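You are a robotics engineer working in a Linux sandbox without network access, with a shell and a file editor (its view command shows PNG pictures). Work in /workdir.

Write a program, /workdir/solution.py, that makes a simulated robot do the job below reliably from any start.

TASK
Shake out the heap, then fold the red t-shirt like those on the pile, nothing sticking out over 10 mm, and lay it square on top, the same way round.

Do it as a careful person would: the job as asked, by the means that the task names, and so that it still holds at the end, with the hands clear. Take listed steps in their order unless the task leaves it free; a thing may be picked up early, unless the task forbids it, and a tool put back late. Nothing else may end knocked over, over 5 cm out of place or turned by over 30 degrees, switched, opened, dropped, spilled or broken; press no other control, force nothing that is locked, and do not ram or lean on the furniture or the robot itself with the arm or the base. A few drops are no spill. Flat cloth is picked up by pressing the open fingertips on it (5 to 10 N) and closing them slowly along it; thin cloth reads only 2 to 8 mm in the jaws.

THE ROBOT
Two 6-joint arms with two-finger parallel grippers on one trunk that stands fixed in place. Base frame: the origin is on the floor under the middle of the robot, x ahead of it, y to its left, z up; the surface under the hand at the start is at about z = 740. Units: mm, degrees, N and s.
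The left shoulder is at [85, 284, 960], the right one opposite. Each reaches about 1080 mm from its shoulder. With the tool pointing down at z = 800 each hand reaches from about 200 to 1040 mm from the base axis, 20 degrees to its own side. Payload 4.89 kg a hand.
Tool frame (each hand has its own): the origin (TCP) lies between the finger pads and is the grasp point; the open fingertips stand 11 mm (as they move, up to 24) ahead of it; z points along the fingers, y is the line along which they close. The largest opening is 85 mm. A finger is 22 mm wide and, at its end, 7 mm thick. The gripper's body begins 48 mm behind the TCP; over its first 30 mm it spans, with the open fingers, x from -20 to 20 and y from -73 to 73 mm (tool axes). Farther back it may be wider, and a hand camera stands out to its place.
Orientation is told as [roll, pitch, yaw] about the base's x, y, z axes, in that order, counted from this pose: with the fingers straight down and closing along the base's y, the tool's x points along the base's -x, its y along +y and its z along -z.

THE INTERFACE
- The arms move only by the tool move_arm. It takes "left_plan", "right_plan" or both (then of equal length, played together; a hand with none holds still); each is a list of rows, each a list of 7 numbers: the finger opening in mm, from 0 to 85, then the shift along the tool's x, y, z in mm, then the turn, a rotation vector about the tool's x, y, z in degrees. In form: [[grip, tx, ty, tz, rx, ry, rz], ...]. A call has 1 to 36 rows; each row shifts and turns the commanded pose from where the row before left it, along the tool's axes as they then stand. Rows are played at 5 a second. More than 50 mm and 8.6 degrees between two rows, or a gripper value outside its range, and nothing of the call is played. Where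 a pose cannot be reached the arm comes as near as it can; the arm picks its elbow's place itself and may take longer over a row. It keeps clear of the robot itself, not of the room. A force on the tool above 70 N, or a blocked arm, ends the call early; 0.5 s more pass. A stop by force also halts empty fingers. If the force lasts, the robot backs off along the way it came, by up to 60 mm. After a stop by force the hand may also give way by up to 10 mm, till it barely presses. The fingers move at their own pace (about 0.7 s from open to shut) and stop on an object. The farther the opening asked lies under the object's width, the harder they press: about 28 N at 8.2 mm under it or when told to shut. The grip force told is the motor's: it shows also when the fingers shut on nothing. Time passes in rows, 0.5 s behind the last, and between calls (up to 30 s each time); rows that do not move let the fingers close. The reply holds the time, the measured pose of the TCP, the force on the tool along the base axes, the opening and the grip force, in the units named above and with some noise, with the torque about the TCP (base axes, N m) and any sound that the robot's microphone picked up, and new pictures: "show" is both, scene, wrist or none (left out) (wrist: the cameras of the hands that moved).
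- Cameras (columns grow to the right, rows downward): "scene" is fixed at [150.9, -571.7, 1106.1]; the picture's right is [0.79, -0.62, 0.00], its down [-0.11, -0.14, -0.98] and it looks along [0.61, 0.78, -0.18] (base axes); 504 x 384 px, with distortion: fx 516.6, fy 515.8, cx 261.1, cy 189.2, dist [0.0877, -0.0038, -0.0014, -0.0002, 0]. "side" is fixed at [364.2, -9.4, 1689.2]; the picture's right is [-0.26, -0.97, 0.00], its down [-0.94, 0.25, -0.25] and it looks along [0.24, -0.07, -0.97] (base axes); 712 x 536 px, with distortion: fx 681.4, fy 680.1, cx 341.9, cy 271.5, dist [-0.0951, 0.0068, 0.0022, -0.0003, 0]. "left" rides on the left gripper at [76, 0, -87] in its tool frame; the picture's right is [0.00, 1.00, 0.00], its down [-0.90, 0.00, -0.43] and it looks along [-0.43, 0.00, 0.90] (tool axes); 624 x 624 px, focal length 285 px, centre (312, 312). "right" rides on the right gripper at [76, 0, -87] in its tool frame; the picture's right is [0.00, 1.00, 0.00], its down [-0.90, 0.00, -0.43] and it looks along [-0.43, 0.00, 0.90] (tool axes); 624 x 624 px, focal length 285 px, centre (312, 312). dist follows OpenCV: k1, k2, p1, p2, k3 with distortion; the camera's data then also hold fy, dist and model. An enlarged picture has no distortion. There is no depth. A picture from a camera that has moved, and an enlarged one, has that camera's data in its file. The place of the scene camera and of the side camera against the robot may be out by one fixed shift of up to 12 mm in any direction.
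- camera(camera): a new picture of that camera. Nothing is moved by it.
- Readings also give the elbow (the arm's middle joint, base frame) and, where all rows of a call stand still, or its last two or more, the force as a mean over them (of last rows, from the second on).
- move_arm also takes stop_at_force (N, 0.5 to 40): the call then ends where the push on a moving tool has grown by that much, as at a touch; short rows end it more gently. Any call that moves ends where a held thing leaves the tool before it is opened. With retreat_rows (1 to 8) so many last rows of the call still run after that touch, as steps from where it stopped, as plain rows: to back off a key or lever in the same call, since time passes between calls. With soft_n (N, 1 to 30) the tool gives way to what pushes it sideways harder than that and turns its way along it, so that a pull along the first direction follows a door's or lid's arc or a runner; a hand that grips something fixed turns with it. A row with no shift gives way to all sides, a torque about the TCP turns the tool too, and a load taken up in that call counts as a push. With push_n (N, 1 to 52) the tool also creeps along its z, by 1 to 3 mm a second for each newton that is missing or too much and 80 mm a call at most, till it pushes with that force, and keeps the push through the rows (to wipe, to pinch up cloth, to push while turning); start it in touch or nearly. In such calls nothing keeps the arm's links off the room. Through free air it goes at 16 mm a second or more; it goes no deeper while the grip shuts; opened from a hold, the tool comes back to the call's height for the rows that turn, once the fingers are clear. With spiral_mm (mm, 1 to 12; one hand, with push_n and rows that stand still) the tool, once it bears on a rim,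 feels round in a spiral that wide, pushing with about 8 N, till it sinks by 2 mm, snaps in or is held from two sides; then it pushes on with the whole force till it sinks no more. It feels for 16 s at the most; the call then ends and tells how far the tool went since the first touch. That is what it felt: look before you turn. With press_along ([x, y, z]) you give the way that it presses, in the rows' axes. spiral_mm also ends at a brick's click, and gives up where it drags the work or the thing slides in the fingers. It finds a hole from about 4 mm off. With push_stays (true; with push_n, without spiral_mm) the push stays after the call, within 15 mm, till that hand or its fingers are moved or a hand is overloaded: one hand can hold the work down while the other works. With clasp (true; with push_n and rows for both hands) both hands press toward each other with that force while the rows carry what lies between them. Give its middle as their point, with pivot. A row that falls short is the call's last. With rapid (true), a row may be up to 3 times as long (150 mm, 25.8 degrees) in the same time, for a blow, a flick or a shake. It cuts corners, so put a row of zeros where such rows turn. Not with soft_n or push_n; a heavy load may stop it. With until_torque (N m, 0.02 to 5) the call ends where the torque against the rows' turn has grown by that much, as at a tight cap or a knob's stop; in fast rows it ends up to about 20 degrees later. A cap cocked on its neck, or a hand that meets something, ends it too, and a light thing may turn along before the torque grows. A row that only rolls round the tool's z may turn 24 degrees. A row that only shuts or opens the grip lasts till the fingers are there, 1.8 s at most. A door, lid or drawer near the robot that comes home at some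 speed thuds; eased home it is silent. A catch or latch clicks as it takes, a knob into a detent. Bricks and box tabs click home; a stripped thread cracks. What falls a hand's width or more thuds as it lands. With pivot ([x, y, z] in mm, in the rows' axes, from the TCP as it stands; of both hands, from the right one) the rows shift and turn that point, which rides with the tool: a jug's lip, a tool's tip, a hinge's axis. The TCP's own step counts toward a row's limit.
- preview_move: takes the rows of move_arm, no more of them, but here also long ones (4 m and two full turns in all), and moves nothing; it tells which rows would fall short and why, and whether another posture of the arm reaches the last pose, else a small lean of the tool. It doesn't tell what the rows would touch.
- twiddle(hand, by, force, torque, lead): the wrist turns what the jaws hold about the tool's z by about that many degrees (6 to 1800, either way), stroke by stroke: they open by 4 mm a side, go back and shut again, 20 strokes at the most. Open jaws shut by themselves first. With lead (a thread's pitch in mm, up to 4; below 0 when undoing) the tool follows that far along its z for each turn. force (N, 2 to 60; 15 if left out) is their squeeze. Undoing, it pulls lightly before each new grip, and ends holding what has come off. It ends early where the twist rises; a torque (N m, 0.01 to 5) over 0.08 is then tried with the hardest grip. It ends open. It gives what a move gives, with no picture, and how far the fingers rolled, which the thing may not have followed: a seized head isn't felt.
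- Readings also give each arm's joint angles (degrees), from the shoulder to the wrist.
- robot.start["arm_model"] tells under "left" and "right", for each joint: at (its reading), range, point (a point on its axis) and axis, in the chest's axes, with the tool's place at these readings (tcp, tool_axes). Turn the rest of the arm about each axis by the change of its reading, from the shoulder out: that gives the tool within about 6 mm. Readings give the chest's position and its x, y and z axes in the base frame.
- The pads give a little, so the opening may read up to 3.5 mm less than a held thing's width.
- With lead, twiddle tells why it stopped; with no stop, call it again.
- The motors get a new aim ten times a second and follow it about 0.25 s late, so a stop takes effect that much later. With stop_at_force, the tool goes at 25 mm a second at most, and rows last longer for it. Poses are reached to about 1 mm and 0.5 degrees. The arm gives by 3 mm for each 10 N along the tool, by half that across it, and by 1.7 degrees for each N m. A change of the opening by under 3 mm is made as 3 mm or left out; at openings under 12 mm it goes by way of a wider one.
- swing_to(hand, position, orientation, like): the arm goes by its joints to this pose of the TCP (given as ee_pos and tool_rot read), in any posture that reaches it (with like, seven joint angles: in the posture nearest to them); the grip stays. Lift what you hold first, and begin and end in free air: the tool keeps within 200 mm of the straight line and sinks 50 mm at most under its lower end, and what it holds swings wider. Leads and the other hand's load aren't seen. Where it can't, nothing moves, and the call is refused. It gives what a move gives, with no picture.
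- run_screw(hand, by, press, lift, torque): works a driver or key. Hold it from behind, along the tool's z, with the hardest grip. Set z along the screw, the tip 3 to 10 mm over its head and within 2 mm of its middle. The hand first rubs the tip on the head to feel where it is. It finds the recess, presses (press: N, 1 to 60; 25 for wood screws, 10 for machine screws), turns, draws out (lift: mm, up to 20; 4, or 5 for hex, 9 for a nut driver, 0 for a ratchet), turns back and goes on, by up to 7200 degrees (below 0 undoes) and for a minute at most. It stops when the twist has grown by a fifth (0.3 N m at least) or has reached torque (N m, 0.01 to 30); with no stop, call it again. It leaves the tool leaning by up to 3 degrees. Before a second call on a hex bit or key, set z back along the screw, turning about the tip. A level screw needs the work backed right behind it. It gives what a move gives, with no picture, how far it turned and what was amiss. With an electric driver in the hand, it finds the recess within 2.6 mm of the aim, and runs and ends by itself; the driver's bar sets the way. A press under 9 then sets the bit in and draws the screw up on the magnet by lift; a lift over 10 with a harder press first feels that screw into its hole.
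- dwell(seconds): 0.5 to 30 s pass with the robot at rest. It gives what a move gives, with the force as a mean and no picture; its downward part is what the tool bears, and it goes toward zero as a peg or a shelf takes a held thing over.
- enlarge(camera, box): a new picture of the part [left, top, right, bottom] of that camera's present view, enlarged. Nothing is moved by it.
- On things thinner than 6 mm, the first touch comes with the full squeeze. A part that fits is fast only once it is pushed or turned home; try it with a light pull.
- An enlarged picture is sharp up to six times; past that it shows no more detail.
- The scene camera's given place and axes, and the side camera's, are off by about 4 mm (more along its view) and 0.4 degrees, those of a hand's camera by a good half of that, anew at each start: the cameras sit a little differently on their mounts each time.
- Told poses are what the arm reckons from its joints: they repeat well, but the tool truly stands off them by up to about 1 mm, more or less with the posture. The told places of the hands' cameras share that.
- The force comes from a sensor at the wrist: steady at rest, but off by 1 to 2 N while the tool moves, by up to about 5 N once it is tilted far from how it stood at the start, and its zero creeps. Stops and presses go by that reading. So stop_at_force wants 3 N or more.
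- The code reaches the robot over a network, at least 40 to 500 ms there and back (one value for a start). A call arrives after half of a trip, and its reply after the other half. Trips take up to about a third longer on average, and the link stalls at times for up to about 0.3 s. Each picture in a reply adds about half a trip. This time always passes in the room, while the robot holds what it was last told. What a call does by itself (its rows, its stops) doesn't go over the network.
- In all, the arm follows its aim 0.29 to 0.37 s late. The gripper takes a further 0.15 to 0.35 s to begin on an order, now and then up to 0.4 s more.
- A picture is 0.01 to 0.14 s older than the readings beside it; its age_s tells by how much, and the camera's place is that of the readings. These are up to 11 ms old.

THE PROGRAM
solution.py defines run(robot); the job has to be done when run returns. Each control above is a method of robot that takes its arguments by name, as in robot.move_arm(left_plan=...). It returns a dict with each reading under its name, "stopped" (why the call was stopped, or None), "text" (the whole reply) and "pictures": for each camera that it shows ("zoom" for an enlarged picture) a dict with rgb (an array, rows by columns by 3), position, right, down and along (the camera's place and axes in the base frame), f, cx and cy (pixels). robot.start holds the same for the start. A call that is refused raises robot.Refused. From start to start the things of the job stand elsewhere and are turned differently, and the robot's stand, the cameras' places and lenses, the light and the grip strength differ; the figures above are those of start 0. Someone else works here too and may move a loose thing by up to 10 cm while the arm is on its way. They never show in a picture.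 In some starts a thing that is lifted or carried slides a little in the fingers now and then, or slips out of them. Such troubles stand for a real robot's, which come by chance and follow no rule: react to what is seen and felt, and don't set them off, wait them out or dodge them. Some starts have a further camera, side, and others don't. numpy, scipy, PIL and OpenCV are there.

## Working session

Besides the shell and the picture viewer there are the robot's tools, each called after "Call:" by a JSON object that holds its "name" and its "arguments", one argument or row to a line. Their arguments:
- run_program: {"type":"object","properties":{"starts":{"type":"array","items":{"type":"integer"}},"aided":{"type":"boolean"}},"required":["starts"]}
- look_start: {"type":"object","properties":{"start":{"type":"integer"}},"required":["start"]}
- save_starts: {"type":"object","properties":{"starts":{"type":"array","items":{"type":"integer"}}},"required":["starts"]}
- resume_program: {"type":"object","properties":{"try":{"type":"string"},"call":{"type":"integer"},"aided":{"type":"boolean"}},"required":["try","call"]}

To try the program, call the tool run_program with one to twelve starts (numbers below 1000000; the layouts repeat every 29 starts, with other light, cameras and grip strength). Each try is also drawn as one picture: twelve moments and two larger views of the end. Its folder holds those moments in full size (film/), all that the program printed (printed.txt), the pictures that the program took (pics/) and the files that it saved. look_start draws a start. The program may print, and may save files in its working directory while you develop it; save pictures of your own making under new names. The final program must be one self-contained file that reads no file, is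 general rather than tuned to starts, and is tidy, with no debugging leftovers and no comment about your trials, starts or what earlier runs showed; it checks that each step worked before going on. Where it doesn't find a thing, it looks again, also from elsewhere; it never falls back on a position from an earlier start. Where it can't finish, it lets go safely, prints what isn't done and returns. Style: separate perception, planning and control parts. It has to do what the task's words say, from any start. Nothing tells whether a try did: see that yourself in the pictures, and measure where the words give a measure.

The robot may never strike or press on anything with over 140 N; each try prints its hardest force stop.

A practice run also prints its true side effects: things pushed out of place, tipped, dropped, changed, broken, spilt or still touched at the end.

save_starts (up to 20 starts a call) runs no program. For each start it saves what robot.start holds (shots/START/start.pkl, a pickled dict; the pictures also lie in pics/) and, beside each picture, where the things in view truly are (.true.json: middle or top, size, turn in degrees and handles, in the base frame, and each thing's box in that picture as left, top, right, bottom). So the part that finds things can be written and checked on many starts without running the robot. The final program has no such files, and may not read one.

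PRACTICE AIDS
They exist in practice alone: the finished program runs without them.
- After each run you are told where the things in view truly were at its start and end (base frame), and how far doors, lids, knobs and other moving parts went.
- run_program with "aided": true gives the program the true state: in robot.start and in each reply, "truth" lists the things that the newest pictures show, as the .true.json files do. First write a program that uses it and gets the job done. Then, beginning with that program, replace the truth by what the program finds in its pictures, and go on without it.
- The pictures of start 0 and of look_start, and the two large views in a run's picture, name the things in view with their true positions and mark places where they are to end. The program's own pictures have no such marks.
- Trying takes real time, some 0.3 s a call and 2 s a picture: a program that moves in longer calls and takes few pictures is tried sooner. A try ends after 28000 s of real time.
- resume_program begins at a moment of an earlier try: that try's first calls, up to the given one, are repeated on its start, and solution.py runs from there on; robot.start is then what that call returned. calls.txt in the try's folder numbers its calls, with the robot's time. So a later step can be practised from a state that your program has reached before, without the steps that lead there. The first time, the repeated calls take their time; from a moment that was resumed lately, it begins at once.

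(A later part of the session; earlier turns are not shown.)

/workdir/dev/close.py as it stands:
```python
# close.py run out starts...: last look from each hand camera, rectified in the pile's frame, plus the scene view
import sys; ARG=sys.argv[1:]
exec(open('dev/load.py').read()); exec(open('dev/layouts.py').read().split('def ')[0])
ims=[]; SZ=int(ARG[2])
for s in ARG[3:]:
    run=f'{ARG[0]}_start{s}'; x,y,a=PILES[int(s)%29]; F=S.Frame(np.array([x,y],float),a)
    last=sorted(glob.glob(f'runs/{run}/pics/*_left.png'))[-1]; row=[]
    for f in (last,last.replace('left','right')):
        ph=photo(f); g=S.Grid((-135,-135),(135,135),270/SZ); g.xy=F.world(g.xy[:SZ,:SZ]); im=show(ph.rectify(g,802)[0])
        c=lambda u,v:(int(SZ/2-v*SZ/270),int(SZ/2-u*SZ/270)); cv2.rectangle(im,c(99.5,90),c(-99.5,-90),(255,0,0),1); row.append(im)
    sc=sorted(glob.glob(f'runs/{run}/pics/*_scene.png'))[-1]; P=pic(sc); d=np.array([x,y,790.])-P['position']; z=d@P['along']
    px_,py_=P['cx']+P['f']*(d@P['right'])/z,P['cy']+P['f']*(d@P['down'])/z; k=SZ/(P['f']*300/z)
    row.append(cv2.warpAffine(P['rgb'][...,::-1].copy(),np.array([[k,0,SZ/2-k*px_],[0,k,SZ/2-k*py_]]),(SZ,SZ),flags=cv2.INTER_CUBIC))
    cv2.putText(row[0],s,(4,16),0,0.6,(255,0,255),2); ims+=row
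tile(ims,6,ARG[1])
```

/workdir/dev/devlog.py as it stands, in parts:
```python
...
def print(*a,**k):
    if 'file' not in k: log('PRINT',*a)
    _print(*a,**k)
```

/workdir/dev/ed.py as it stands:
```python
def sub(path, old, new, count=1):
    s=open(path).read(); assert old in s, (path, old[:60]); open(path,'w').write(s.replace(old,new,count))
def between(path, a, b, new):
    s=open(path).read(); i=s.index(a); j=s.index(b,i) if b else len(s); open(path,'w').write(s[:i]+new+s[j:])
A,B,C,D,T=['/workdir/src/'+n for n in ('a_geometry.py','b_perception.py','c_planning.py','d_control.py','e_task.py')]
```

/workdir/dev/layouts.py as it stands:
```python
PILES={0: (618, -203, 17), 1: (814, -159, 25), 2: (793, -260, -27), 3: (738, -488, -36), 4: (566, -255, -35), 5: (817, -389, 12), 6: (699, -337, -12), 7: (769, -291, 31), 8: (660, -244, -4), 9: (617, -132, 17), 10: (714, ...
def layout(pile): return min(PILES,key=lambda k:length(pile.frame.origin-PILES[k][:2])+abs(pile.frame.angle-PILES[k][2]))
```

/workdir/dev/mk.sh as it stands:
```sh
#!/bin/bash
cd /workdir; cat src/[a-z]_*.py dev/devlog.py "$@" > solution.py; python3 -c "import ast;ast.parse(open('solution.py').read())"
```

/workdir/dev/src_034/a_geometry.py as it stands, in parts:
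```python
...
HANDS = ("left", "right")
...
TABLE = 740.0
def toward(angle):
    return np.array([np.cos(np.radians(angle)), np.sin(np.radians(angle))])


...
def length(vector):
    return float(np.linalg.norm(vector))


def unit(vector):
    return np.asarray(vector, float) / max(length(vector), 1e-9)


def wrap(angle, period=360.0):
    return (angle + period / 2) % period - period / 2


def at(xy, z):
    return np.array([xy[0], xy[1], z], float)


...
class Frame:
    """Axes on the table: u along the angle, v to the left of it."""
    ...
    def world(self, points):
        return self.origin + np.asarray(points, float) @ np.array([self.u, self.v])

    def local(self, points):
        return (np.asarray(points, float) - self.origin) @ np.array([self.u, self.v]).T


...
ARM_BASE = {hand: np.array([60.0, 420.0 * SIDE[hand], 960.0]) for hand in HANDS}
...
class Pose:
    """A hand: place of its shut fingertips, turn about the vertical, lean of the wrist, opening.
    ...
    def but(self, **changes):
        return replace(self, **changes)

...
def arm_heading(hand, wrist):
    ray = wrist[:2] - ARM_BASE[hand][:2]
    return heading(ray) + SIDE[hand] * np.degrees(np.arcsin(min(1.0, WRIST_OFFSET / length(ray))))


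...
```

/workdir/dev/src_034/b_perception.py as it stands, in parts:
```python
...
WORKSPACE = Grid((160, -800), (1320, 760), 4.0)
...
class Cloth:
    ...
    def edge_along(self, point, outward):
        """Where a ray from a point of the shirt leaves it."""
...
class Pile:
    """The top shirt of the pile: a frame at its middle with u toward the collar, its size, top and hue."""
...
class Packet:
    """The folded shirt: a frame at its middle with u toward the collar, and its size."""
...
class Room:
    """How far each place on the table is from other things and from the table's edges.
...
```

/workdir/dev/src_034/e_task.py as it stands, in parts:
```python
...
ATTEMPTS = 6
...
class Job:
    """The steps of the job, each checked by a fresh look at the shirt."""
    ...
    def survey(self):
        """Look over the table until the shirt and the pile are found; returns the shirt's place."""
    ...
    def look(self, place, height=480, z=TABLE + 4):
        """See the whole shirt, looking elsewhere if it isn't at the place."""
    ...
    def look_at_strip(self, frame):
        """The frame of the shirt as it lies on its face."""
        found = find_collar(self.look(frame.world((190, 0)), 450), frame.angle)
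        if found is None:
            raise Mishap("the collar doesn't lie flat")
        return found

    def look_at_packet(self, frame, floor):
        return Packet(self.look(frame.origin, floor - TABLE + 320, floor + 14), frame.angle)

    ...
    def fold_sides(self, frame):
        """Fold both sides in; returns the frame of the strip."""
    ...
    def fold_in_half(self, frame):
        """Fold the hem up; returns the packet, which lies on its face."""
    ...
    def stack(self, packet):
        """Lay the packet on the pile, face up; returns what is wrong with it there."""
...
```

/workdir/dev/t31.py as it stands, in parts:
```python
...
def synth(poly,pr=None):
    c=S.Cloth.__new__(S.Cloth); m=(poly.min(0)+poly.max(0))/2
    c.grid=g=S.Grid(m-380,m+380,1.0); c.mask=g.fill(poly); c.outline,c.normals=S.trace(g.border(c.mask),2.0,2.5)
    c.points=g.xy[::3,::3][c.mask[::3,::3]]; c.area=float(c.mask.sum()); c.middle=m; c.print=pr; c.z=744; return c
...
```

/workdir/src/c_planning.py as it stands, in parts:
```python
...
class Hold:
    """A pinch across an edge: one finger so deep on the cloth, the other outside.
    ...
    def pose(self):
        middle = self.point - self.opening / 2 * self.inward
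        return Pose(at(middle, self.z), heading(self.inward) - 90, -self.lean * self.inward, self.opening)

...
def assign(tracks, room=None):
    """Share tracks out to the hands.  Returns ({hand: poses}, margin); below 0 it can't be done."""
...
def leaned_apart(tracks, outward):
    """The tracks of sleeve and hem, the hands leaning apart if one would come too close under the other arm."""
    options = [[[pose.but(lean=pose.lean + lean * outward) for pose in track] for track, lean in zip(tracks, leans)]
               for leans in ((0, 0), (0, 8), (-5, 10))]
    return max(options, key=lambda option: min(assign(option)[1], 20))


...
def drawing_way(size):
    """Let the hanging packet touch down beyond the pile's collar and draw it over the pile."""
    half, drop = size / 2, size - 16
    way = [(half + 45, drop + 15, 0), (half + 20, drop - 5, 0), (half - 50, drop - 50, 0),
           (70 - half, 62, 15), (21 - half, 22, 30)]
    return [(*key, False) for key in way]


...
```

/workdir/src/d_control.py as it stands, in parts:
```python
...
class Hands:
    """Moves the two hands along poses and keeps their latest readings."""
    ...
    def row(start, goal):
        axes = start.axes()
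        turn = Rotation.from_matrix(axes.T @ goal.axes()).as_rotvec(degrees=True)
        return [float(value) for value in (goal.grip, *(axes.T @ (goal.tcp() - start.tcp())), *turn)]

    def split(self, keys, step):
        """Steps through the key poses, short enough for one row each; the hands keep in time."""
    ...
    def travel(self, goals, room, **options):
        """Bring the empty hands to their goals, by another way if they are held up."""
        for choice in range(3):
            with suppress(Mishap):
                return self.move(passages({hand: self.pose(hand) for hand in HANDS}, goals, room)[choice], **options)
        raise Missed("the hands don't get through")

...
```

```bash
cd /workdir && python3 - <<'E'
exec(open('/workdir/dev/ed.py').read())
between(C,'def leaned_apart','def side_errors','''def leaned_apart(tracks, outward):
    """The tracks of sleeve and hem, the hands leaning apart if one would come too close under the other arm.

    Where that doesn't help, the sleeve goes alone and the hem is left for the next go.
    """
    options = [[[pose.but(lean=pose.lean + lean * outward) for pose in track] for track, lean in zip(tracks, leans)]
               for leans in ((0, 0), (0, 8), (-5, 10))]
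    margins = [min(assign(option)[1], 20) for option in options]
    return options[np.argmax(margins)] if max(margins) > 4 else tracks[:1]


''')
E
(python3 dev/t31.py $(seq 0 14) > /tmp/a.txt 2>&1 &  python3 dev/t31.py $(seq 15 28) > /tmp/b.txt 2>&1; wait); cat /tmp/a.txt /tmp/b.txt | sed 's/|.*down:/| /' | cut -c1-170
```

```text
0 single l@[784.  96.]/15 |  hem lr@[704. 112.]/0 | folds [107.  97.  38.  44.] clear True swing False lean 31 8s
1 single l@[800. 112.]/15 |  hem lr@[720. 128.]/20 | folds [ 93. 104.  40.  48.] clear True swing False lean 31 6s
2 single r@[784. -32.]/15 |  hem lr@[720.  48.]/20 | folds [105. 124.  40.  48.] clear True swing True lean 51 6s
3 single r@[560.  48.]/135 |  hem lr@[ 864. -160.]/0 | folds [61. 25. 40. 48.] clear True swing True lean 61 9s
4 single r@[784.  80.]/15 |  hem lr@[720. -16.]/-10 | folds [110.  97.  40.  50.] clear True swing False lean 31 6s
5 single r@[800. -32.]/30 |  hem lr@[736. -80.]/10 | folds [104. 103.  39.  50.] clear True swing True lean 51 6s
6 single l@[784. 128.]/45 |  hem lr@[784.   0.]/0 | folds [74. 74. 40. 48.] clear True swing False lean 48 7s
7 single r@[784. -48.]/15 |  hem lr@[720.  48.]/20 | folds [105. 124.  40.  41.] clear True swing False lean 31 7s
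Traceback (most recent call last):
  File "/workdir/dev/t31.py", line 54, in <module>
    t=time.time(); print(lay,' | '.join(chain(lay)),'%.0fs'%(time.time()-t),flush=True)
                                        ~~~~~^^^^^
  File "/workdir/dev/t31.py", line 29, in chain
    pile,room,c=setup(lay); out=[]
                ~~~~~^^^^^
  File "/workdir/dev/t31.py", line 19, in setup
    room=S.Room(R[lay]['free'],pile.frame.origin)
                ~^^^^^
KeyError: 8
15 single r@[784. -48.]/15 |  hem lr@[720.  48.]/20 | folds [105. 124.  40.  48.] clear True swing True lean 51 7s
16 single r@[864.  96.]/30 |  hem lr@[800.  16.]/0 | folds [66. 68. 40. 48.] clear True swing False lean 31 7s
17 single l@[816. 144.]/15 |  hem lr@[736. 192.]/10 | folds [46. 65. 40. 50.] clear True swing False lean 31 7s
18 single l@[784.  80.]/15 |  hem lr@[704. 160.]/20 | folds [75. 88. 40. 48.] clear True swing False lean 31 6s
19 single l@[784.  80.]/15 |  hem lr@[720. 144.]/20 | folds [86. 99. 40. 48.] clear True swing False lean 33 7s
20 single r@[784.  80.]/15 |  hem lr@[720.  64.]/20 | folds [104. 121.  40.  48.] clear True swing False lean 41 7s
Traceback (most recent call last):
  File "/workdir/dev/t31.py", line 54, in <module>
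    t=time.time(); print(lay,' | '.join(chain(lay)),'%.0fs'%(time.time()-t),flush=True)
                                        ~~~~~^^^^^
  File "/workdir/dev/t31.py", line 29, in chain
    pile,room,c=setup(lay); out=[]
                ~~~~~^^^^^
  File "/workdir/dev/t31.py", line 19, in setup
    room=S.Room(R[lay]['free'],pile.frame.origin)
                ~^^^^^
KeyError: 21
```

```bash
cd /workdir && cat > dev/e20.py <<'E'
LAST_START=0; ATTEMPTS=1
def run(robot):
    job=Job(robot); job.attempts=1
    job.hands.grip={h:28.0 for h in HANDS}
    place=job.survey()
    job.look(place)
    frame=job.look_at_strip(Frame(np.array([505.,-160]),9))
    print(job.stack(job.fold_in_half(job.fold_sides(frame))))
    job.hands.travel({},job.room)
E
bash dev/mk.sh dev/e20.py
```

```text
(no output)
```

Call:
{"name": "resume_program", "arguments": {
  "try": "034_start177",
  "call": 41,
  "aided": true
}}

```text
start 177: the program ran to its end; ended at 227 s after 33 calls; force stops 0; side effects: none; picture: runs/035_start177/film.png
truly, at the start (base frame, mm): patched red t-shirt middle [847.0, -238.0, 763.0], its own corners (two of the hem, then the upper outer ends) [[759.0, -261.0, 742.0], [831.0, -317.0, 755.0], [906.0, -324.0, 751.0], [809.0, -138.0, 741.0]], the middle of its top edge [955.0, -268.0, 755.0], 24% lying open; pink chalk shaker middle [532.0, 150.0, 760.0], turned -90.0 degrees; green button tube middle [598.0, 188.0, 762.0], turned -90.0 degrees; blue darning wool middle [532.0, 225.0, 761.0], turned -90.0 degrees; folded yellow t-shirt middle [738.0, -488.0, 770.0], turned -126.0 degrees; folded blue t-shirt middle [739.0, -484.0, 750.0], turned -128.0 degrees; long divider middle [745.0, 118.0, 757.0], turned -180.0 degrees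; short divider middle [745.0, 83.0, 757.0], turned -180.0 degrees; short divider middle [745.0, 153.0, 757.0], turned -180.0 degrees; long divider middle [745.0, 188.0, 757.0], turned -180.0 degrees; divider holder middle [745.0, 153.0, 746.0], turned -90.0 degrees; short divider middle [745.0, 223.0, 757.0], turned -180.0 degrees
truly, at the end (base frame, mm): patched red t-shirt middle [716.0, -468.0, 801.0], its own corners (two of the hem, then the upper outer ends) [[712.0, -430.0, 782.0], [689.0, -490.0, 782.0], [724.0, -514.0, 790.0], [756.0, -439.0, 808.0]], the middle of its top edge [737.0, -472.0, 782.0], 22% lying open; blue darning wool middle [532.0, 225.0, 761.0], turned -90.0 degrees
["it isn't as long as those on the pile", 'something sticks out at a side', "it lies off the pile's edges"]
```

```bash
cd /workdir; grep -v TRUE runs/035_start177/log.txt | cut -c1-230; python3 dev/close.py 035 /tmp/c.png 330 177
```

```text
  move 27 t 131.0 real 438 l [559, 220, 1141] 0 [14, 0] e2 w85.1 [-0.9, 0.0, -1.0] r [560, -219, 1141] 0 [14, 0] e2 w84.8 [1.0, -0.3, 0.2]
  move 4 t 132.9 real 3 l [640, 200, 1140] 0 [0, 0] e1 w85.1 [-0.6, 0.4, -0.5] r [641, -200, 1140] 0 [0, 0] e1 w84.8 [0.3, 0.2, 0.5]
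  move 4 t 134.8 real 3 l [720, 220, 1120] 0 [-14, 0] e1 w85.1 [-0.6, 0.2, -0.1] r [720, -220, 1119] 0 [-14, 0] e1 w84.8 [0.1, 0.5, 0.0]
  move 14 t 139.9 real 7 l [727, -285, 991] 0 [-15, 22] e2 w85.1 [0.3, 1.2, 0.1] r [790, -612, 960] 0 [0, -9] e0 w84.8 [0.3, 0.6, 0.3]
PILE True [ 736. -490.] -35.6 194 175 777
  move 12 t 144.5 real 7 l [723, -21, 1112] 0 [-3, 4] e2 w85.1 [-0.1, 0.8, -0.7] r [740, -307, 1109] 0 [0, -2] e0 w84.8 [0.7, 0.1, 0.5]
LOOK 1 area 85976.0 print None
  move 4 t 146.9 real 4 l [737, 2, 1079] 0 [0, 4] e1 w85.1 [-0.9, -0.7, -0.1] r [737, -264, 1080] 0 [0, -3] e1 w84.8 [0.2, -0.1, 0.0]
LOOK 2 area 86089.0 print None
WIDTH [80, 81, 81, 81, 80, 81, 82, 82, 81, 79, 77] end [389, 388, 393]
WIDTH [104, 138, 168, 177, 178, 156, 139, 139, 137, 137, 137] end [389, 388, 393]
  move 12 t 151.3 real 6 l [606, -306, 824] 9 [-1, 5] e1 w28.0 [-0.1, 0.8, -0.3] r [886, -230, 825] 9 [2, -10] e1 w28.3 [0.0, 0.2, 0.8]
  move 3 t 153.0 real 6 l [607, -307, 746] 9 [-1, 5] e1 w28.0 [0.0, 0.5, 0.6] r [887, -229, 747] 9 [2, -10] e0 w28.3 [0.1, 0.2, 0.7]
  move 4 push_n t 154.7 real 11 l [606, -308, 743] 9 [-1, 5] e3 w28.0 [-1.4, 1.1, 5.9] r [886, -229, 743] 9 [1, -9] e4 w28.8 [-1.1, -2.1, 7.5]
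  move 1 t 156.3 real 14 l [607, -308, 742] 9 [-1, 5] e1 w2.0 [-0.4, 2.2, 5.6] r [887, -227, 742] 9 [1, -10] e2 w1.7 [0.8, -0.2, 6.5]
  move 12 t 159.5 real 29 l [587, -184, 758] 8 [-6, 39] e3 w2.0 [-0.3, 1.4, 1.2] r [869, -119, 754] 8 [-4, 25] e3 w1.7 [0.2, -0.1, -0.3]
  move 5 t 162.0 real 13 l [584, -166, 830] 8 [-6, 39] e1 w22.1 [-0.5, 2.4, 0.6] r [868, -107, 831] 8 [-4, 25] e0 w21.6 [-0.3, 0.0, 0.1]
  move 9 t 164.8 real 4 l [730, 8, 1080] 0 [0, 3] e1 w85.1 [0.1, -0.3, -0.8] r [731, -260, 1080] 0 [0, -3] e1 w85.1 [0.1, 0.2, -0.2]
LOOK 3 area 64811.0 print None
WIDTH [81, 80, 80, 78, 76, 75, 76, 75, 73, 71, 69] end [387, 387, 391]
WIDTH [100, 100, 99, 97, 96, 95, 94, 93, 91, 89, 87] end [387, 387, 391]
  move 24 t 171.4 real 6 l [870, -32, 824] -78 [-1, 5] e1 w31.9 [-0.1, -0.1, -0.5] r [892, -150, 826] 102 [0, 0] e1 w31.6 [0.1, 0.5, 0.2]
  move 3 t 173.1 real 3 l [870, -32, 747] -78 [-1, 5] e1 w31.9 [-0.5, 0.5, -0.5] r [892, -152, 746] 102 [0, 0] e1 w31.6 [-0.4, 0.1, 1.0]
  move 4 push_n t 174.8 real 7 l [871, -32, 742] -78 [-1, 5] e5 w32.5 [-1.3, 0.3, 6.6] r [892, -152, 743] 102 [0, 0] e2 w31.9 [-0.7, -0.1, 6.1]
  move 1 t 176.4 real 9 l [871, -33, 743] -78 [-1, 5] e1 w3.1 [-1.1, 0.7, 7.5] r [892, -152, 744] 102 [0, 0] e0 w3.1 [-0.5, 0.2, 6.9]
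  move 17 t 180.7 real 36 l [518, -103, 761] -78 [-34, -7] e5 w3.1 [1.0, -0.8, 0.5] r [547, -222, 764] 102 [-34, -7] e2 w3.1 [-0.2, 1.0, 0.6]
  move 5 t 183.1 real 13 l [501, -107, 834] -78 [-34, -7] e1 w28.0 [0.5, -0.1, -0.2] r [529, -225, 838] 102 [-34, -7] e1 w28.0 [-0.6, 0.5, 0.3]
  move 16 t 187.1 real 4 l [654, -20, 951] 0 [0, 9] e1 w84.8 [0.0, 0.3, -0.3] r [654, -263, 951] 0 [0, -9] e0 w85.1 [0.2, 0.3, 0.3]
LOOK 4 area 32453.0 print None
PACKET [ 605. -148.] ang 193.7 L 197 W 187 fill 0.88 out 3.5 lead 11.8 [] onpile [-419.   85.] [-182.  324.] turn -130.7 ["its front doesn't lie on top", 'it lies askew', "it lies off the pile's edges"]
  move 11 t 192.1 real 6 l [727, -284, 990] 0 [-15, 23] e1 w84.8 [-0.2, 2.0, 1.4] r [789, -612, 960] 0 [0, -9] e1 w85.1 [-0.5, 0.3, 0.5]
PILE True [ 736. -490.] -35.7 193 174 777
  move 24 t 200.0 real 8 l [675, -58, 826] -76 [8, 2] e1 w38.1 [0.0, 0.3, -0.3] r [710, -198, 826] 104 [8, 2] e2 w38.4 [0.0, -0.1, 0.4]
  move 3 t 201.9 real 6 l [676, -57, 749] -76 [8, 2] e0 w38.1 [-0.2, -0.6, 0.2] r [710, -196, 749] 104 [8, 2] e1 w38.9 [0.1, 0.3, 1.0]
  move 4 push_n t 203.5 real 12 l [675, -58, 742] -76 [8, 2] e7 w38.4 [0.4, -0.8, 6.2] r [710, -196, 745] 104 [8, 2] e4 w38.9 [0.4, 0.0, 3.8]
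  move 1 t 205.1 real 13 l [675, -59, 745] -76 [8, 2] e3 w6.7 [-2.6, -1.3, 13.0] r [710, -196, 748] 104 [8, 2] e2 w5.3 [0.3, 0.8, 7.9]
  move 19 t 210.3 real 50 l [530, -255, 985] -126 [-13, 15] e8 w5.6 [0.0, 0.6, 0.5] r [446, -371, 988] 54 [-19, 8] e5 w4.5 [0.3, 1.2, -0.1]
  move 4 rapid t 212.3 real 16 l [749, -410, 844] -126 [-44, 41] e1 w5.3 [-0.2, 0.8, 1.9] r [665, -527, 843] 54 [-53, 29] e1 w3.9 [-0.4, 0.6, -0.8]
  move 7 t 214.6 real 19 l [708, -382, 799] -126 [-20, 24] e1 w4.8 [0.7, 0.7, 2.2] r [625, -498, 800] 54 [-29, 12] e1 w3.6 [-0.5, 0.8, 1.0]
  move 5 t 216.8 real 10 l [698, -370, 873] -126 [-20, 23] e1 w33.9 [-0.6, 1.2, -0.6] r [611, -493, 874] 54 [-28, 11] e1 w33.6 [-0.1, 1.1, -0.2]
  move 18 t 221.3 real 5 l [715, -272, 1017] 0 [-15, 22] e1 w85.1 [0.2, 0.7, 0.2] r [787, -615, 989] 0 [0, -7] e1 w85.1 [0.0, 0.3, 0.3]
LOOK 5 area 26246.0 print [ 728.51470359 -471.99222032]
PACKET [ 715. -468.] ang -33.7 L 161 W 194 fill 0.84 out 12.4 lead -0.5 ["it isn't as long as those on the pile", 'something sticks out at a side'] onpile [-111.  -90.] [ 48. 105.] turn 2.0 ["it lies off the pile's edges"]
PRINT ["it isn't as long as those on the pile", 'something sticks out at a side', "it lies off the pile's edges"]
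  move 17 t 226.5 real 6 l [479, 400, 1121] 0 [0, 0] e1 w85.1 [-1.1, -0.3, -0.1] r [481, -399, 1120] 0 [0, 0] e2 w85.1 [0.0, 0.3, 0.1]
```

View /workdir/runs/035_start177/film.png

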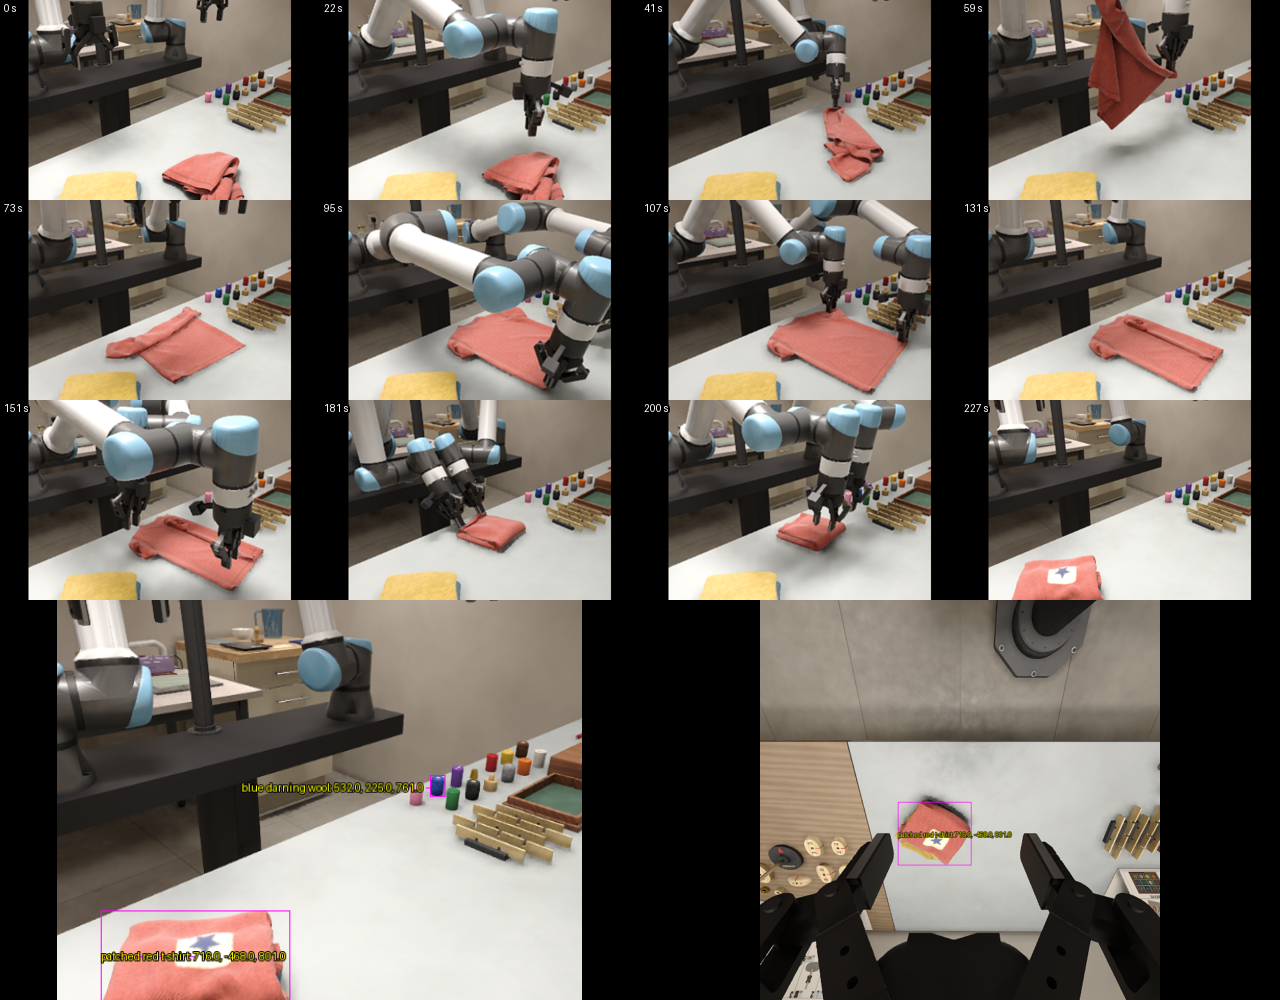

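View /tmp/c.png

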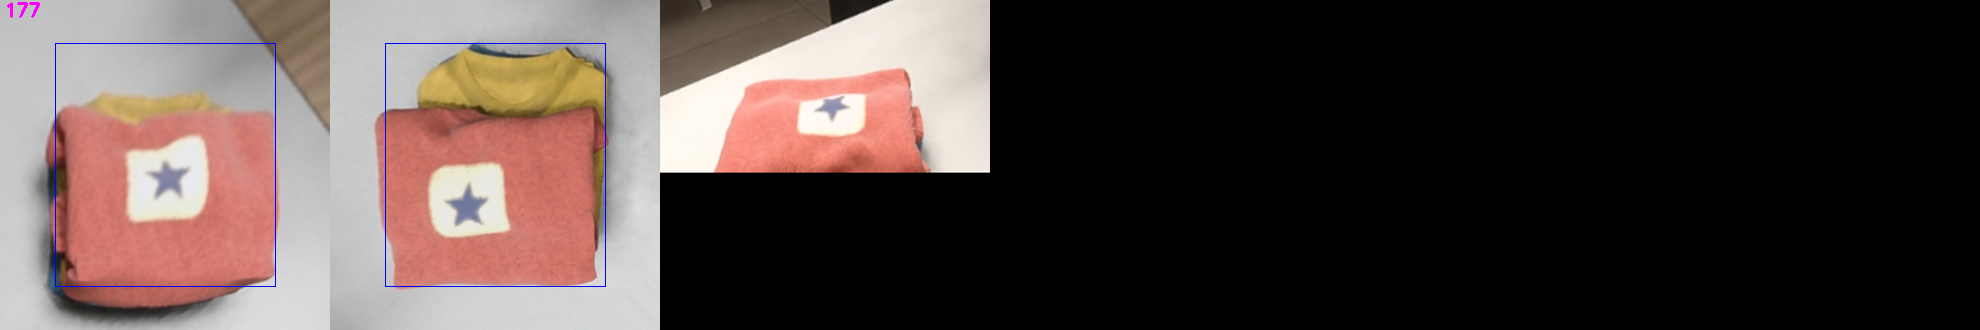

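```bash
cd /workdir && cat runs/035_start177/calls.txt | tail -16; cat > dev/e21.py <<'E'
LAST_START=0; ATTEMPTS=1
def crease_tracks(packet, pile, way):
    frame, half = Frame(packet.frame.origin, packet.frame.angle + 180), packet.length / 2
    turn = wrap(pile.frame.angle - frame.angle)
    lifting = [(half - 25, TABLE + 75), (0, TABLE + packet.length - 41), (30 - half, pile.top + packet.length)]
    pinch = Hold(packet.cloth.edge_along(frame.origin, frame.u), -frame.u, 24, 38, 8, TABLE + 6).pose()
    return [[pinch] + [Pose(at(frame.world((u, 0)), z), pinch.yaw) for u, z in lifting]
            + [Pose(at(pile.frame.world((u, 0)), pile.top + z), pinch.yaw + turn, - lean * pile.frame.u, swift=swift) for u, z, lean, swift in way]]
def transfer_tracks(packet,pile): return crease_tracks(packet,pile,drawing_way(packet.length))
def run(robot):
    job=Job(robot); job.attempts=1
    job.pile=Pile(Frame(np.array([736.,-490]),-35.7),193,174,777,50)
    job.room=Room(np.ones(WORKSPACE.xy.shape[:2],bool),job.pile.frame.origin)
    packet=job.look_at_packet(Frame(np.array([605.,-148]),193.7),TABLE)
    print(job.stack(packet))
    job.hands.travel({},job.room)
E
bash dev/mk.sh dev/e21.py
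```

```text
59 180.7 s move_arm
60 183.1 s move_arm
61 187.1 s move_arm
62 188.0 s camera
63 192.1 s move_arm
64 200.0 s move_arm
65 201.9 s move_arm
66 203.5 s move_arm
67 205.1 s move_arm
68 210.3 s move_arm
69 212.3 s move_arm
70 214.6 s move_arm
71 216.8 s move_arm
72 221.3 s move_arm
73 222.1 s camera
74 226.5 s move_arm
```

Call:
{"name": "resume_program", "arguments": {
  "try": "035_start177",
  "call": 61,
  "aided": true
}}

```text
start 177: the program ran to its end; ended at 229 s after 13 calls; force stops 0; side effects: none; picture: runs/036_start177/film.png
truly, at the start (base frame, mm): patched red t-shirt middle [847.0, -238.0, 763.0], its own corners (two of the hem, then the upper outer ends) [[759.0, -261.0, 742.0], [831.0, -317.0, 755.0], [906.0, -324.0, 751.0], [809.0, -138.0, 741.0]], the middle of its top edge [955.0, -268.0, 755.0], 24% lying open; pink chalk shaker middle [532.0, 150.0, 760.0], turned -90.0 degrees; green button tube middle [598.0, 188.0, 762.0], turned -90.0 degrees; blue darning wool middle [532.0, 225.0, 761.0], turned -90.0 degrees; folded yellow t-shirt middle [738.0, -488.0, 770.0], turned -126.0 degrees; folded blue t-shirt middle [739.0, -484.0, 750.0], turned -128.0 degrees; long divider middle [745.0, 118.0, 757.0], turned -180.0 degrees; short divider middle [745.0, 83.0, 757.0], turned -180.0 degrees; short divider middle [745.0, 153.0, 757.0], turned -180.0 degrees; long divider middle [745.0, 188.0, 757.0], turned -180.0 degrees; divider holder middle [745.0, 153.0, 746.0], turned -90.0 degrees; short divider middle [745.0, 223.0, 757.0], turned -180.0 degrees
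truly, at the end (base frame, mm): patched red t-shirt middle [747.0, -490.0, 797.0], its own corners (two of the hem, then the upper outer ends) [[811.0, -496.0, 788.0], [766.0, -555.0, 782.0], [780.0, -569.0, 782.0], [790.0, -471.0, 798.0]], the middle of its top edge [810.0, -546.0, 782.0], 27% lying open; blue darning wool middle [532.0, 225.0, 761.0], turned -90.0 degrees
["it isn't as wide as those on the pile", "it isn't square", 'something sticks out at a side', 'it lies askew']
```

```bash
cd /workdir; grep -v TRUE runs/036_start177/log.txt | cut -c1-230; python3 dev/close.py 036 /tmp/c.png 330 177; python3 -c "
import cv2; a=cv2.imread('/tmp/c.png')[:,:990]; b=cv2.imread('/workdir/runs/036_start177/film.png')[:600]; import numpy as np; cv2.imwrite('/tmp/c.png',np.vstack([np.pad(a,((0,0),(0,b.shape[1]-990),(0,0))),b[400:]]))"
```

```text
  move 3 t 188.8 real 136 l [659, -26, 950] 0 [0, 10] e1 w84.8 [-0.1, 0.7, -0.5] r [659, -269, 950] 0 [0, -10] e1 w85.1 [0.2, 0.6, 0.4]
LOOK 1 area 32365.0 print None
PACKET [ 604. -149.] ang 193.6 L 196 W 187 fill 0.88 out 3.0 lead 11.5 [] onpile [-420.   85.] [-183.  324.] turn -130.7 ["its front doesn't lie on top", 'it lies askew', "it lies off the pile's edges"]
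  move 10 t 192.8 real 7 l [726, -285, 989] 0 [-14, 22] e0 w84.8 [0.5, 1.7, 0.9] r [789, -613, 960] 0 [0, -9] e1 w85.1 [0.3, 0.8, 0.4]
PILE True [ 737. -490.] -35.6 194 174 778
  move 18 t 198.2 real 7 l [480, 401, 1117] 0 [0, 0] e3 w84.8 [0.2, -0.4, -0.8] r [691, -128, 825] -77 [8, 2] e1 w38.4 [0.3, -0.2, 0.4]
  move 3 t 199.9 real 6 r [691, -128, 749] -76 [8, 2] e0 w38.4 [0.2, -0.5, 0.4]
  move 4 push_n t 201.5 real 13 r [690, -128, 742] -76 [8, 2] e6 w38.4 [0.5, 0.1, 1.3]
  move 10 push_n t 204.3 real 19 r [690, -128, 742] -77 [7, 2] e0 w38.9 [1.1, -0.8, 8.0]
  move 1 t 206.0 real 16 r [689, -128, 743] -76 [8, 2] e2 w4.5 [-1.6, -1.1, 11.6]
  move 35 t 213.8 real 90 r [673, -445, 795] -126 [-24, 18] e5 w3.6 [0.0, -0.1, 0.3]
  move 4 t 216.1 real 17 r [661, -436, 871] -126 [-25, 18] e1 w33.6 [-0.2, 0.2, -0.7]
  move 34 t 223.7 real 8 l [718, -271, 1016] 0 [-15, 21] e2 w84.8 [-0.1, 1.4, 0.5] r [788, -617, 987] 0 [0, -7] e1 w84.8 [-0.3, 0.9, 0.5]
LOOK 2 area 32127.0 print [ 734.8962787  -465.29928741]
PACKET [ 744. -502.] ang -27.6 L 206 W 205 fill 0.76 out 22.8 lead 19.2 ["it isn't as wide as those on the pile", "it isn't square", 'something sticks out at a side'] onpile [ -96. -102.] [120.  99.] turn 8.0 ['it lies askew']
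PRINT ["it isn't as wide as those on the pile", "it isn't square", 'something sticks out at a side', 'it lies askew']
  move 17 t 229.4 real 7 l [480, 400, 1120] 0 [0, 0] e0 w84.8 [-0.3, -0.1, -0.4] r [479, -400, 1119] 0 [0, 0] e1 w84.8 [0.2, 0.3, 0.1]
```

View /tmp/c.png

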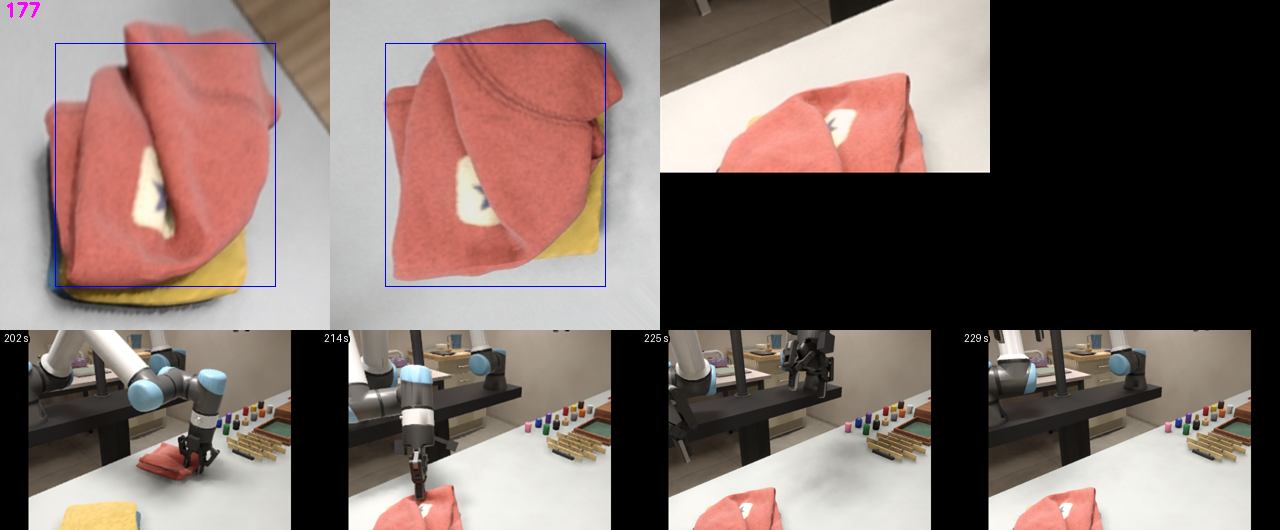

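```bash
cd /workdir && for f in runs/03[3-5]_*/log.txt; do if grep -q "move 4 rapid" $f; then echo "$f $(grep -v TRUE $f | grep -B3 'move 4 rapid' | awk '{for(i=1;i<=NF;i++) if($i=="t") printf "%s ", $(i+1)}') | $(grep -v TRUE $f | grep -B1 'move 4 push_n' | head -2| awk '{for(i=1;i<=NF;i++) if($i=="t") printf "%s ", $(i+1)}') $(grep 'move 4 rapid' $f | cut -d' ' -f10-17)"; fi; done
cat > dev/t42.py <<'E'
exec(open('dev/t31.py').read().split("if __name__")[0])
def joints(hand,pose):
    axes,base,tip=pose.axes(),S.ARM_BASE[hand],pose.tip; along=axes[:,2]; wrist=tip-266*along
    b=S.arm_heading(hand,wrist); ahead,left=S.at(S.toward(b),0),S.at(S.toward(b+90),0)
    link=S.unit(np.cross(along,left)); j=wrist-100*link; out,up=(j-base)@ahead,j[2]-base[2]; span=np.hypot(out,up)
    rise=np.degrees(np.arctan2(up,out)+np.arccos(np.clip((425**2+span**2-392**2)/(2*425*span),-1,1)))
    el=180-np.degrees(np.arccos(np.clip((425**2+392**2-span**2)/(2*425*392),-1,1)))
    la=np.degrees(np.arctan2(link[2],link@ahead)); w1=la-(rise-el); w2=np.degrees(np.arcsin(along@left))
    return np.array([b,rise,el,w1,w2,817-span])
def table(lay,way=None):
    x,y,an=S.PILES[lay]; pile=S.Pile(S.Frame(np.array([x,y],float),an),193,174,778,50)
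    fr=S.Frame(np.array([450.,-50]),5); c=synth(fr.world([(0,-92),(0,92),(197,92),(197,-92)])); P=S.Packet(c,fr.angle+180)
    tr=S.crease_tracks(P,pile,way) if way else S.transfer_tracks(P,pile); plan,m=S.assign(tr); print('layout',lay,'margin %.0f'%m)
    for h in ('left','right'):
        ps=plan[h]; k=[i for i,p in enumerate(ps) if p.swift]
        if not k: continue
        for i in k:
            r=S.Hands.row(ps[i-1],ps[i]); print(' ',h[0],pile.frame.local(ps[i].tip[:2]),'lean %.0f'%S.length(ps[i].lean),(joints(h,ps[i])-joints(h,ps[i-1]))[:5],'spare %.0f'%joints(h,ps[i])[5],'row %.0f %.1f'%(S.length(r[1:4]),S.length(r[4:])))
if __name__=='__main__':
    for lay in (26,28,2,3): table(lay)
E
python3 dev/t42.py
```

```text
runs/033_start118/log.txt 171.7 173.3 178.1 179.7  | 22.3 23.9  l [823, -209, 850] -118 [-41, 30] e2
runs/033_start121/log.txt 170.4 171.9 177.3 178.8  | 21.1 22.6  l [804, -326, 854] -78 [-47, 14] e3
runs/033_start131/log.txt 177.5 179.3 184.0 185.9  | 23.2 24.9  l [828, -231, 838] -124 [-37, 34] e1
runs/033_start142/log.txt 280.5 282.2 286.3 288.0  | 21.8 23.3  l [840, -253, 842] -122 [-39, 33] e1
runs/034_start200/log.txt 187.0 188.8 193.7 195.6  | 24.9 26.6  l [841, -252, 845] -122 [-39, 33] e1
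runs/034_start202/log.txt 190.8 192.6 198.1 199.9  | 24.7 26.6  l [759, -301, 853] -90 [-50, 8] e2
runs/035_start177/log.txt 203.5 205.1 210.3 212.3  | 153.0 154.7  l [749, -410, 844] -126 [-44, 41] e1
layout 26 margin 57
  l [-125.   70.] lean 31 [  2. -11.  -8.  24.  -5.] spare 120 row 133 20.6
  l [15. 70.] lean 51 [ -0. -19. -23.  16.   1.] spare 49 row 134 20.0
  l [15. 70.] lean 51 [ 0. -4.  3.  8.  0.] spare 57 row 78 0.0
  l [ 5. 70.] lean 51 [-0. -3.  4.  7.  0.] spare 68 row 66 0.0
  r [-125.  -70.] lean 31 [-6. -9.  3. 32. -6.] spare 374 row 133 20.6
  r [ 15. -70.] lean 51 [ -4. -16.  -6.  29.  -6.] spare 337 row 134 20.0
  r [ 15. -70.] lean 51 [ 0. -8.  2. 11.  0.] spare 351 row 78 0.0
  r [  5. -70.] lean 51 [ 1. -7.  2.  9. -0.] spare 360 row 66 0.0
layout 28 margin 57
  l [-125.   70.] lean 31 [ 4. -5.  2. 25. 10.] spare 80 row 133 20.6
  l [15. 70.] lean 51 [  3. -15. -16.  17.  10.] spare 38 row 134 20.0
  l [15. 70.] lean 51 [ 0. -4.  4.  8.  0.] spare 46 row 78 0.0
  l [ 5. 70.] lean 51 [-0. -3.  3.  6.  0.] spare 54 row 66 0.0
  r [-125.  -70.] lean 31 [  0. -15.  -1.  31.  12.] spare 426 row 133 20.6
  r [ 15. -70.] lean 51 [  3. -20.  -8.  33.   3.] spare 377 row 134 20.0
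  r [ 15. -70.] lean 51 [ 0. -9.  3. 12.  0.] spare 392 row 78 0.0
  r [  5. -70.] lean 51 [-0. -8.  2. 10.  0.] spare 404 row 66 0.0
layout 2 margin 57
  l [-125.   70.] lean 31 [  2. -11.  -6.  25.  -4.] spare 159 row 133 20.6
  l [15. 70.] lean 51 [  0. -17. -19.  19.   1.] spare 90 row 134 20.0
  l [15. 70.] lean 51 [ 0. -5.  3.  8.  0.] spare 98 row 78 0.0
  l [ 5. 70.] lean 51 [-0. -4.  3.  7.  0.] spare 109 row 66 0.0
  r [-125.  -70.] lean 31 [-6. -9.  3. 32. -5.] spare 379 row 133 20.6
  r [ 15. -70.] lean 51 [ -4. -16.  -6.  29.  -6.] spare 342 row 134 20.0
  r [ 15. -70.] lean 51 [ 0. -8.  2. 11.  0.] spare 355 row 78 0.0
  r [  5. -70.] lean 51 [ 1. -7.  2.  9. -0.] spare 365 row 66 0.0
layout 3 margin 57
  l [-165.   70.] lean 41 [  1. -14. -12.  23.  -0.] spare 103 row 133 20.2
  l [-25.  70.] lean 60 [  0. -26. -38.   8.   2.] spare 13 row 135 20.0
  l [-25.  70.] lean 60 [ 0. -4.  2.  7.  0.] spare 16 row 78 0.0
  l [-35.  70.] lean 60 [-0. -3.  4.  7.  0.] spare 22 row 66 0.0
  r [-165.  -70.] lean 41 [ -6. -18.   3.  41.  -2.] spare 521 row 133 20.2
  r [-25. -70.] lean 60 [ -4. -25.  -8.  36.  -2.] spare 468 row 135 20.0
  r [-25. -70.] lean 60 [  0. -12.   1.  14.   0.] spare 475 row 78 0.0
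  r [-35. -70.] lean 60 [  0. -11.   0.  11.  -0.] spare 476 row 66 0.0
```

```bash
cd /workdir && cat > dev/pump.py <<'E'
def pumping_way(size, far, lean, stroke=100, dl=20):
    drop, end = size - 16, 21 - size / 2 - np.clip(0.4 * (-5 - far), 0, 12)
    swing = [(-stroke, 30, lean - dl), (-2*stroke, 35, lean - 2*dl), (-stroke, 27, lean - dl), (0, 28, lean), (0, -50, lean), (-10, -115, lean)]
    return ([(far - 10, drop + 28, lean, False)] * 3 + [(far + u, drop + z, tilt, True) for u, z, tilt in swing]
            + [(end + 30, 85, 35, False), (end + 10, 50, 30, False), (end, 22, 30, False)])
E
cat > /tmp/t.py <<'E'
exec(open('dev/t42.py').read().split("\nif __name__")[0]); exec(open('dev/pump.py').read())
table(3,pumping_way(197,-28,60,95,17))
E
python3 /tmp/t.py
cat > dev/e22.py <<'E'
LAST_START=0; ATTEMPTS=1
def transfer_tracks(packet,pile): return crease_tracks(packet,pile,pumping_way(packet.length,-28,60,95,17))
def run(robot):
    job=Job(robot); job.attempts=1
    job.pile=Pile(Frame(np.array([736.,-490]),-35.7),193,174,777,50)
    job.room=Room(np.ones(WORKSPACE.xy.shape[:2],bool),job.pile.frame.origin)
    job.measure_pile=lambda p:True
    packet=job.look_at_packet(Frame(np.array([605.,-148]),193.7),TABLE)
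    print(job.stack(packet))
E
bash dev/mk.sh dev/pump.py dev/e22.py
```

```text
layout 3 margin 57
  l [-123.   70.] lean 44 [ -0.  16.  20. -13.  -2.] spare 72 row 81 17.0
  l [-218.   70.] lean 27 [ -0.  10.   8. -19.  -1.] spare 97 row 90 17.0
  l [-123.   70.] lean 44 [  0. -10.  -8.  20.   1.] spare 73 row 90 17.0
  l [-28.  70.] lean 60 [  0. -19. -26.  10.   2.] spare 16 row 91 17.0
  l [-28.  70.] lean 60 [ 0. -5.  2.  7.  0.] spare 19 row 78 0.0
  l [-38.  70.] lean 60 [-0. -3.  4.  7.  0.] spare 25 row 66 0.0
  r [-123.  -70.] lean 44 [  1.  18.   4. -31.   3.] spare 502 row 81 17.0
  r [-218.  -70.] lean 27 [  2.  14.  -2. -33.   3.] spare 489 row 90 17.0
  r [-123.  -70.] lean 44 [ -2. -14.   2.  33.  -3.] spare 503 row 90 17.0
  r [-28. -70.] lean 60 [ -2. -19.  -5.  30.  -2.] spare 471 row 91 17.0
  r [-28. -70.] lean 60 [  0. -13.   1.  14.   0.] spare 478 row 78 0.0
  r [-38. -70.] lean 60 [  0. -11.   0.  11.  -0.] spare 479 row 66 0.0
```

```bash
cd /workdir && sed -i 's/-28,60,95,17/-34,62,92,17/' dev/e22.py /tmp/t.py && python3 /tmp/t.py | head -7 && bash dev/mk.sh dev/pump.py dev/e22.py
```

```text
layout 3 margin 57
  l [-126.   70.] lean 46 [ -0.  16.  19. -14.  -2.] spare 80 row 78 17.0
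  l [-218.   70.] lean 29 [ -0.  10.   8. -20.  -2.] spare 106 row 87 17.0
  l [-126.   70.] lean 46 [  0. -10.  -8.  20.   2.] spare 81 row 87 17.0
  l [-34.  70.] lean 62 [  0. -18. -24.  11.   2.] spare 24 row 88 17.0
  l [-34.  70.] lean 62 [ 0. -5.  1.  6.  0.] spare 26 row 78 0.0
  l [-44.  70.] lean 62 [-0. -3.  3.  6.  0.] spare 31 row 66 0.0
```

Call:
{"name": "resume_program", "arguments": {
  "try": "035_start177",
  "call": 61,
  "aided": true
}}

```text
start 177: the program ran to its end; ended at 219 s after 12 calls; force stops 0; side effects: none; picture: runs/037_start177/film.png
truly, at the start (base frame, mm): patched red t-shirt middle [847.0, -238.0, 763.0], its own corners (two of the hem, then the upper outer ends) [[759.0, -261.0, 742.0], [831.0, -317.0, 755.0], [906.0, -324.0, 751.0], [809.0, -138.0, 741.0]], the middle of its top edge [955.0, -268.0, 755.0], 24% lying open; pink chalk shaker middle [532.0, 150.0, 760.0], turned -90.0 degrees; green button tube middle [598.0, 188.0, 762.0], turned -90.0 degrees; blue darning wool middle [532.0, 225.0, 761.0], turned -90.0 degrees; folded yellow t-shirt middle [738.0, -488.0, 770.0], turned -126.0 degrees; folded blue t-shirt middle [739.0, -484.0, 750.0], turned -128.0 degrees; long divider middle [745.0, 118.0, 757.0], turned -180.0 degrees; short divider middle [745.0, 83.0, 757.0], turned -180.0 degrees; short divider middle [745.0, 153.0, 757.0], turned -180.0 degrees; long divider middle [745.0, 188.0, 757.0], turned -180.0 degrees; divider holder middle [745.0, 153.0, 746.0], turned -90.0 degrees; short divider middle [745.0, 223.0, 757.0], turned -180.0 degrees
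truly, at the end (base frame, mm): patched red t-shirt middle [714.0, -468.0, 795.0], its own corners (two of the hem, then the upper outer ends) [[793.0, -489.0, 790.0], [736.0, -530.0, 793.0], [721.0, -522.0, 796.0], [758.0, -441.0, 798.0]], the middle of its top edge [805.0, -517.0, 784.0], 29% lying open; folded yellow t-shirt middle [738.0, -488.0, 770.0], turned -126.0 degrees; folded blue t-shirt middle [739.0, -484.0, 750.0], turned -128.0 degrees; number four slice middle [805.0, -799.0, 749.0], turned -180.0 degrees; number two slice middle [925.0, -801.0, 749.0], turned -180.0 degrees; number three slice middle [805.0, -885.0, 749.0], turned -180.0 degrees; number eight slice middle [925.0, -883.0, 749.0], turned -180.0 degrees; hem plate middle [1028.0, -810.0, 744.0], turned 90.0 degrees; turned stem middle [1020.0, -895.0, 756.0], turned 90.0 degrees; short divider middle [745.0, 83.0, 757.0], turned -180.0 degrees
[]
```

```bash
cd /workdir; grep -v TRUE runs/037_start177/log.txt | tail -9 | cut -c1-230; python3 dev/close.py 037 /tmp/c.png 330 177; python3 -c "
import cv2; cv2.imwrite('/tmp/c.png',cv2.imread('/tmp/c.png')[:,:990])"
```

```text
  move 1 t 201.2 real 14 l [676, -60, 746] -76 [8, 2] e4 w6.7 [-1.6, -0.9, 12.6] r [710, -197, 748] 103 [8, 2] e2 w5.3 [0.3, 0.7, 8.8]
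  move 23 t 206.7 real 68 l [740, -408, 974] -126 [-45, 42] e11 w5.3 [-0.3, 0.9, 1.9] r [659, -523, 980] 54 [-55, 30] e5 w3.9 [-0.1, 0.4, -0.7]
  move 6 rapid t 208.9 real 27 l [742, -406, 843] -126 [-46, 42] e1 w4.8 [0.9, 0.9, 1.5] r [659, -521, 843] 54 [-55, 30] e1 w3.6 [-0.3, 0.7, -0.4]
  move 7 t 211.3 real 52 l [705, -380, 798] -126 [-20, 24] e1 w4.5 [0.5, 0.9, 0.8] r [622, -497, 799] 54 [-29, 11] e0 w3.6 [-0.2, 0.6, 0.7]
  move 4 t 213.3 real 17 l [696, -369, 874] -126 [-20, 24] e1 w34.4 [0.1, 1.7, 0.8] r [608, -491, 874] 54 [-29, 11] e1 w34.4 [-0.8, 0.4, -0.6]
  move 18 t 217.8 real 6 l [715, -273, 1017] 0 [-15, 21] e1 w84.8 [0.1, 0.9, -0.2] r [787, -616, 987] 0 [0, -8] e1 w84.8 [0.0, 0.4, 0.2]
LOOK 2 area 34472.0 print [ 721.53140917 -467.53531409]
PACKET [ 729. -478.] ang -36.4 L 216 W 182 fill 0.88 out 5.0 lead 14.2 [] onpile [-121.  -85.] [95. 96.] turn -0.7 []
PRINT []
```

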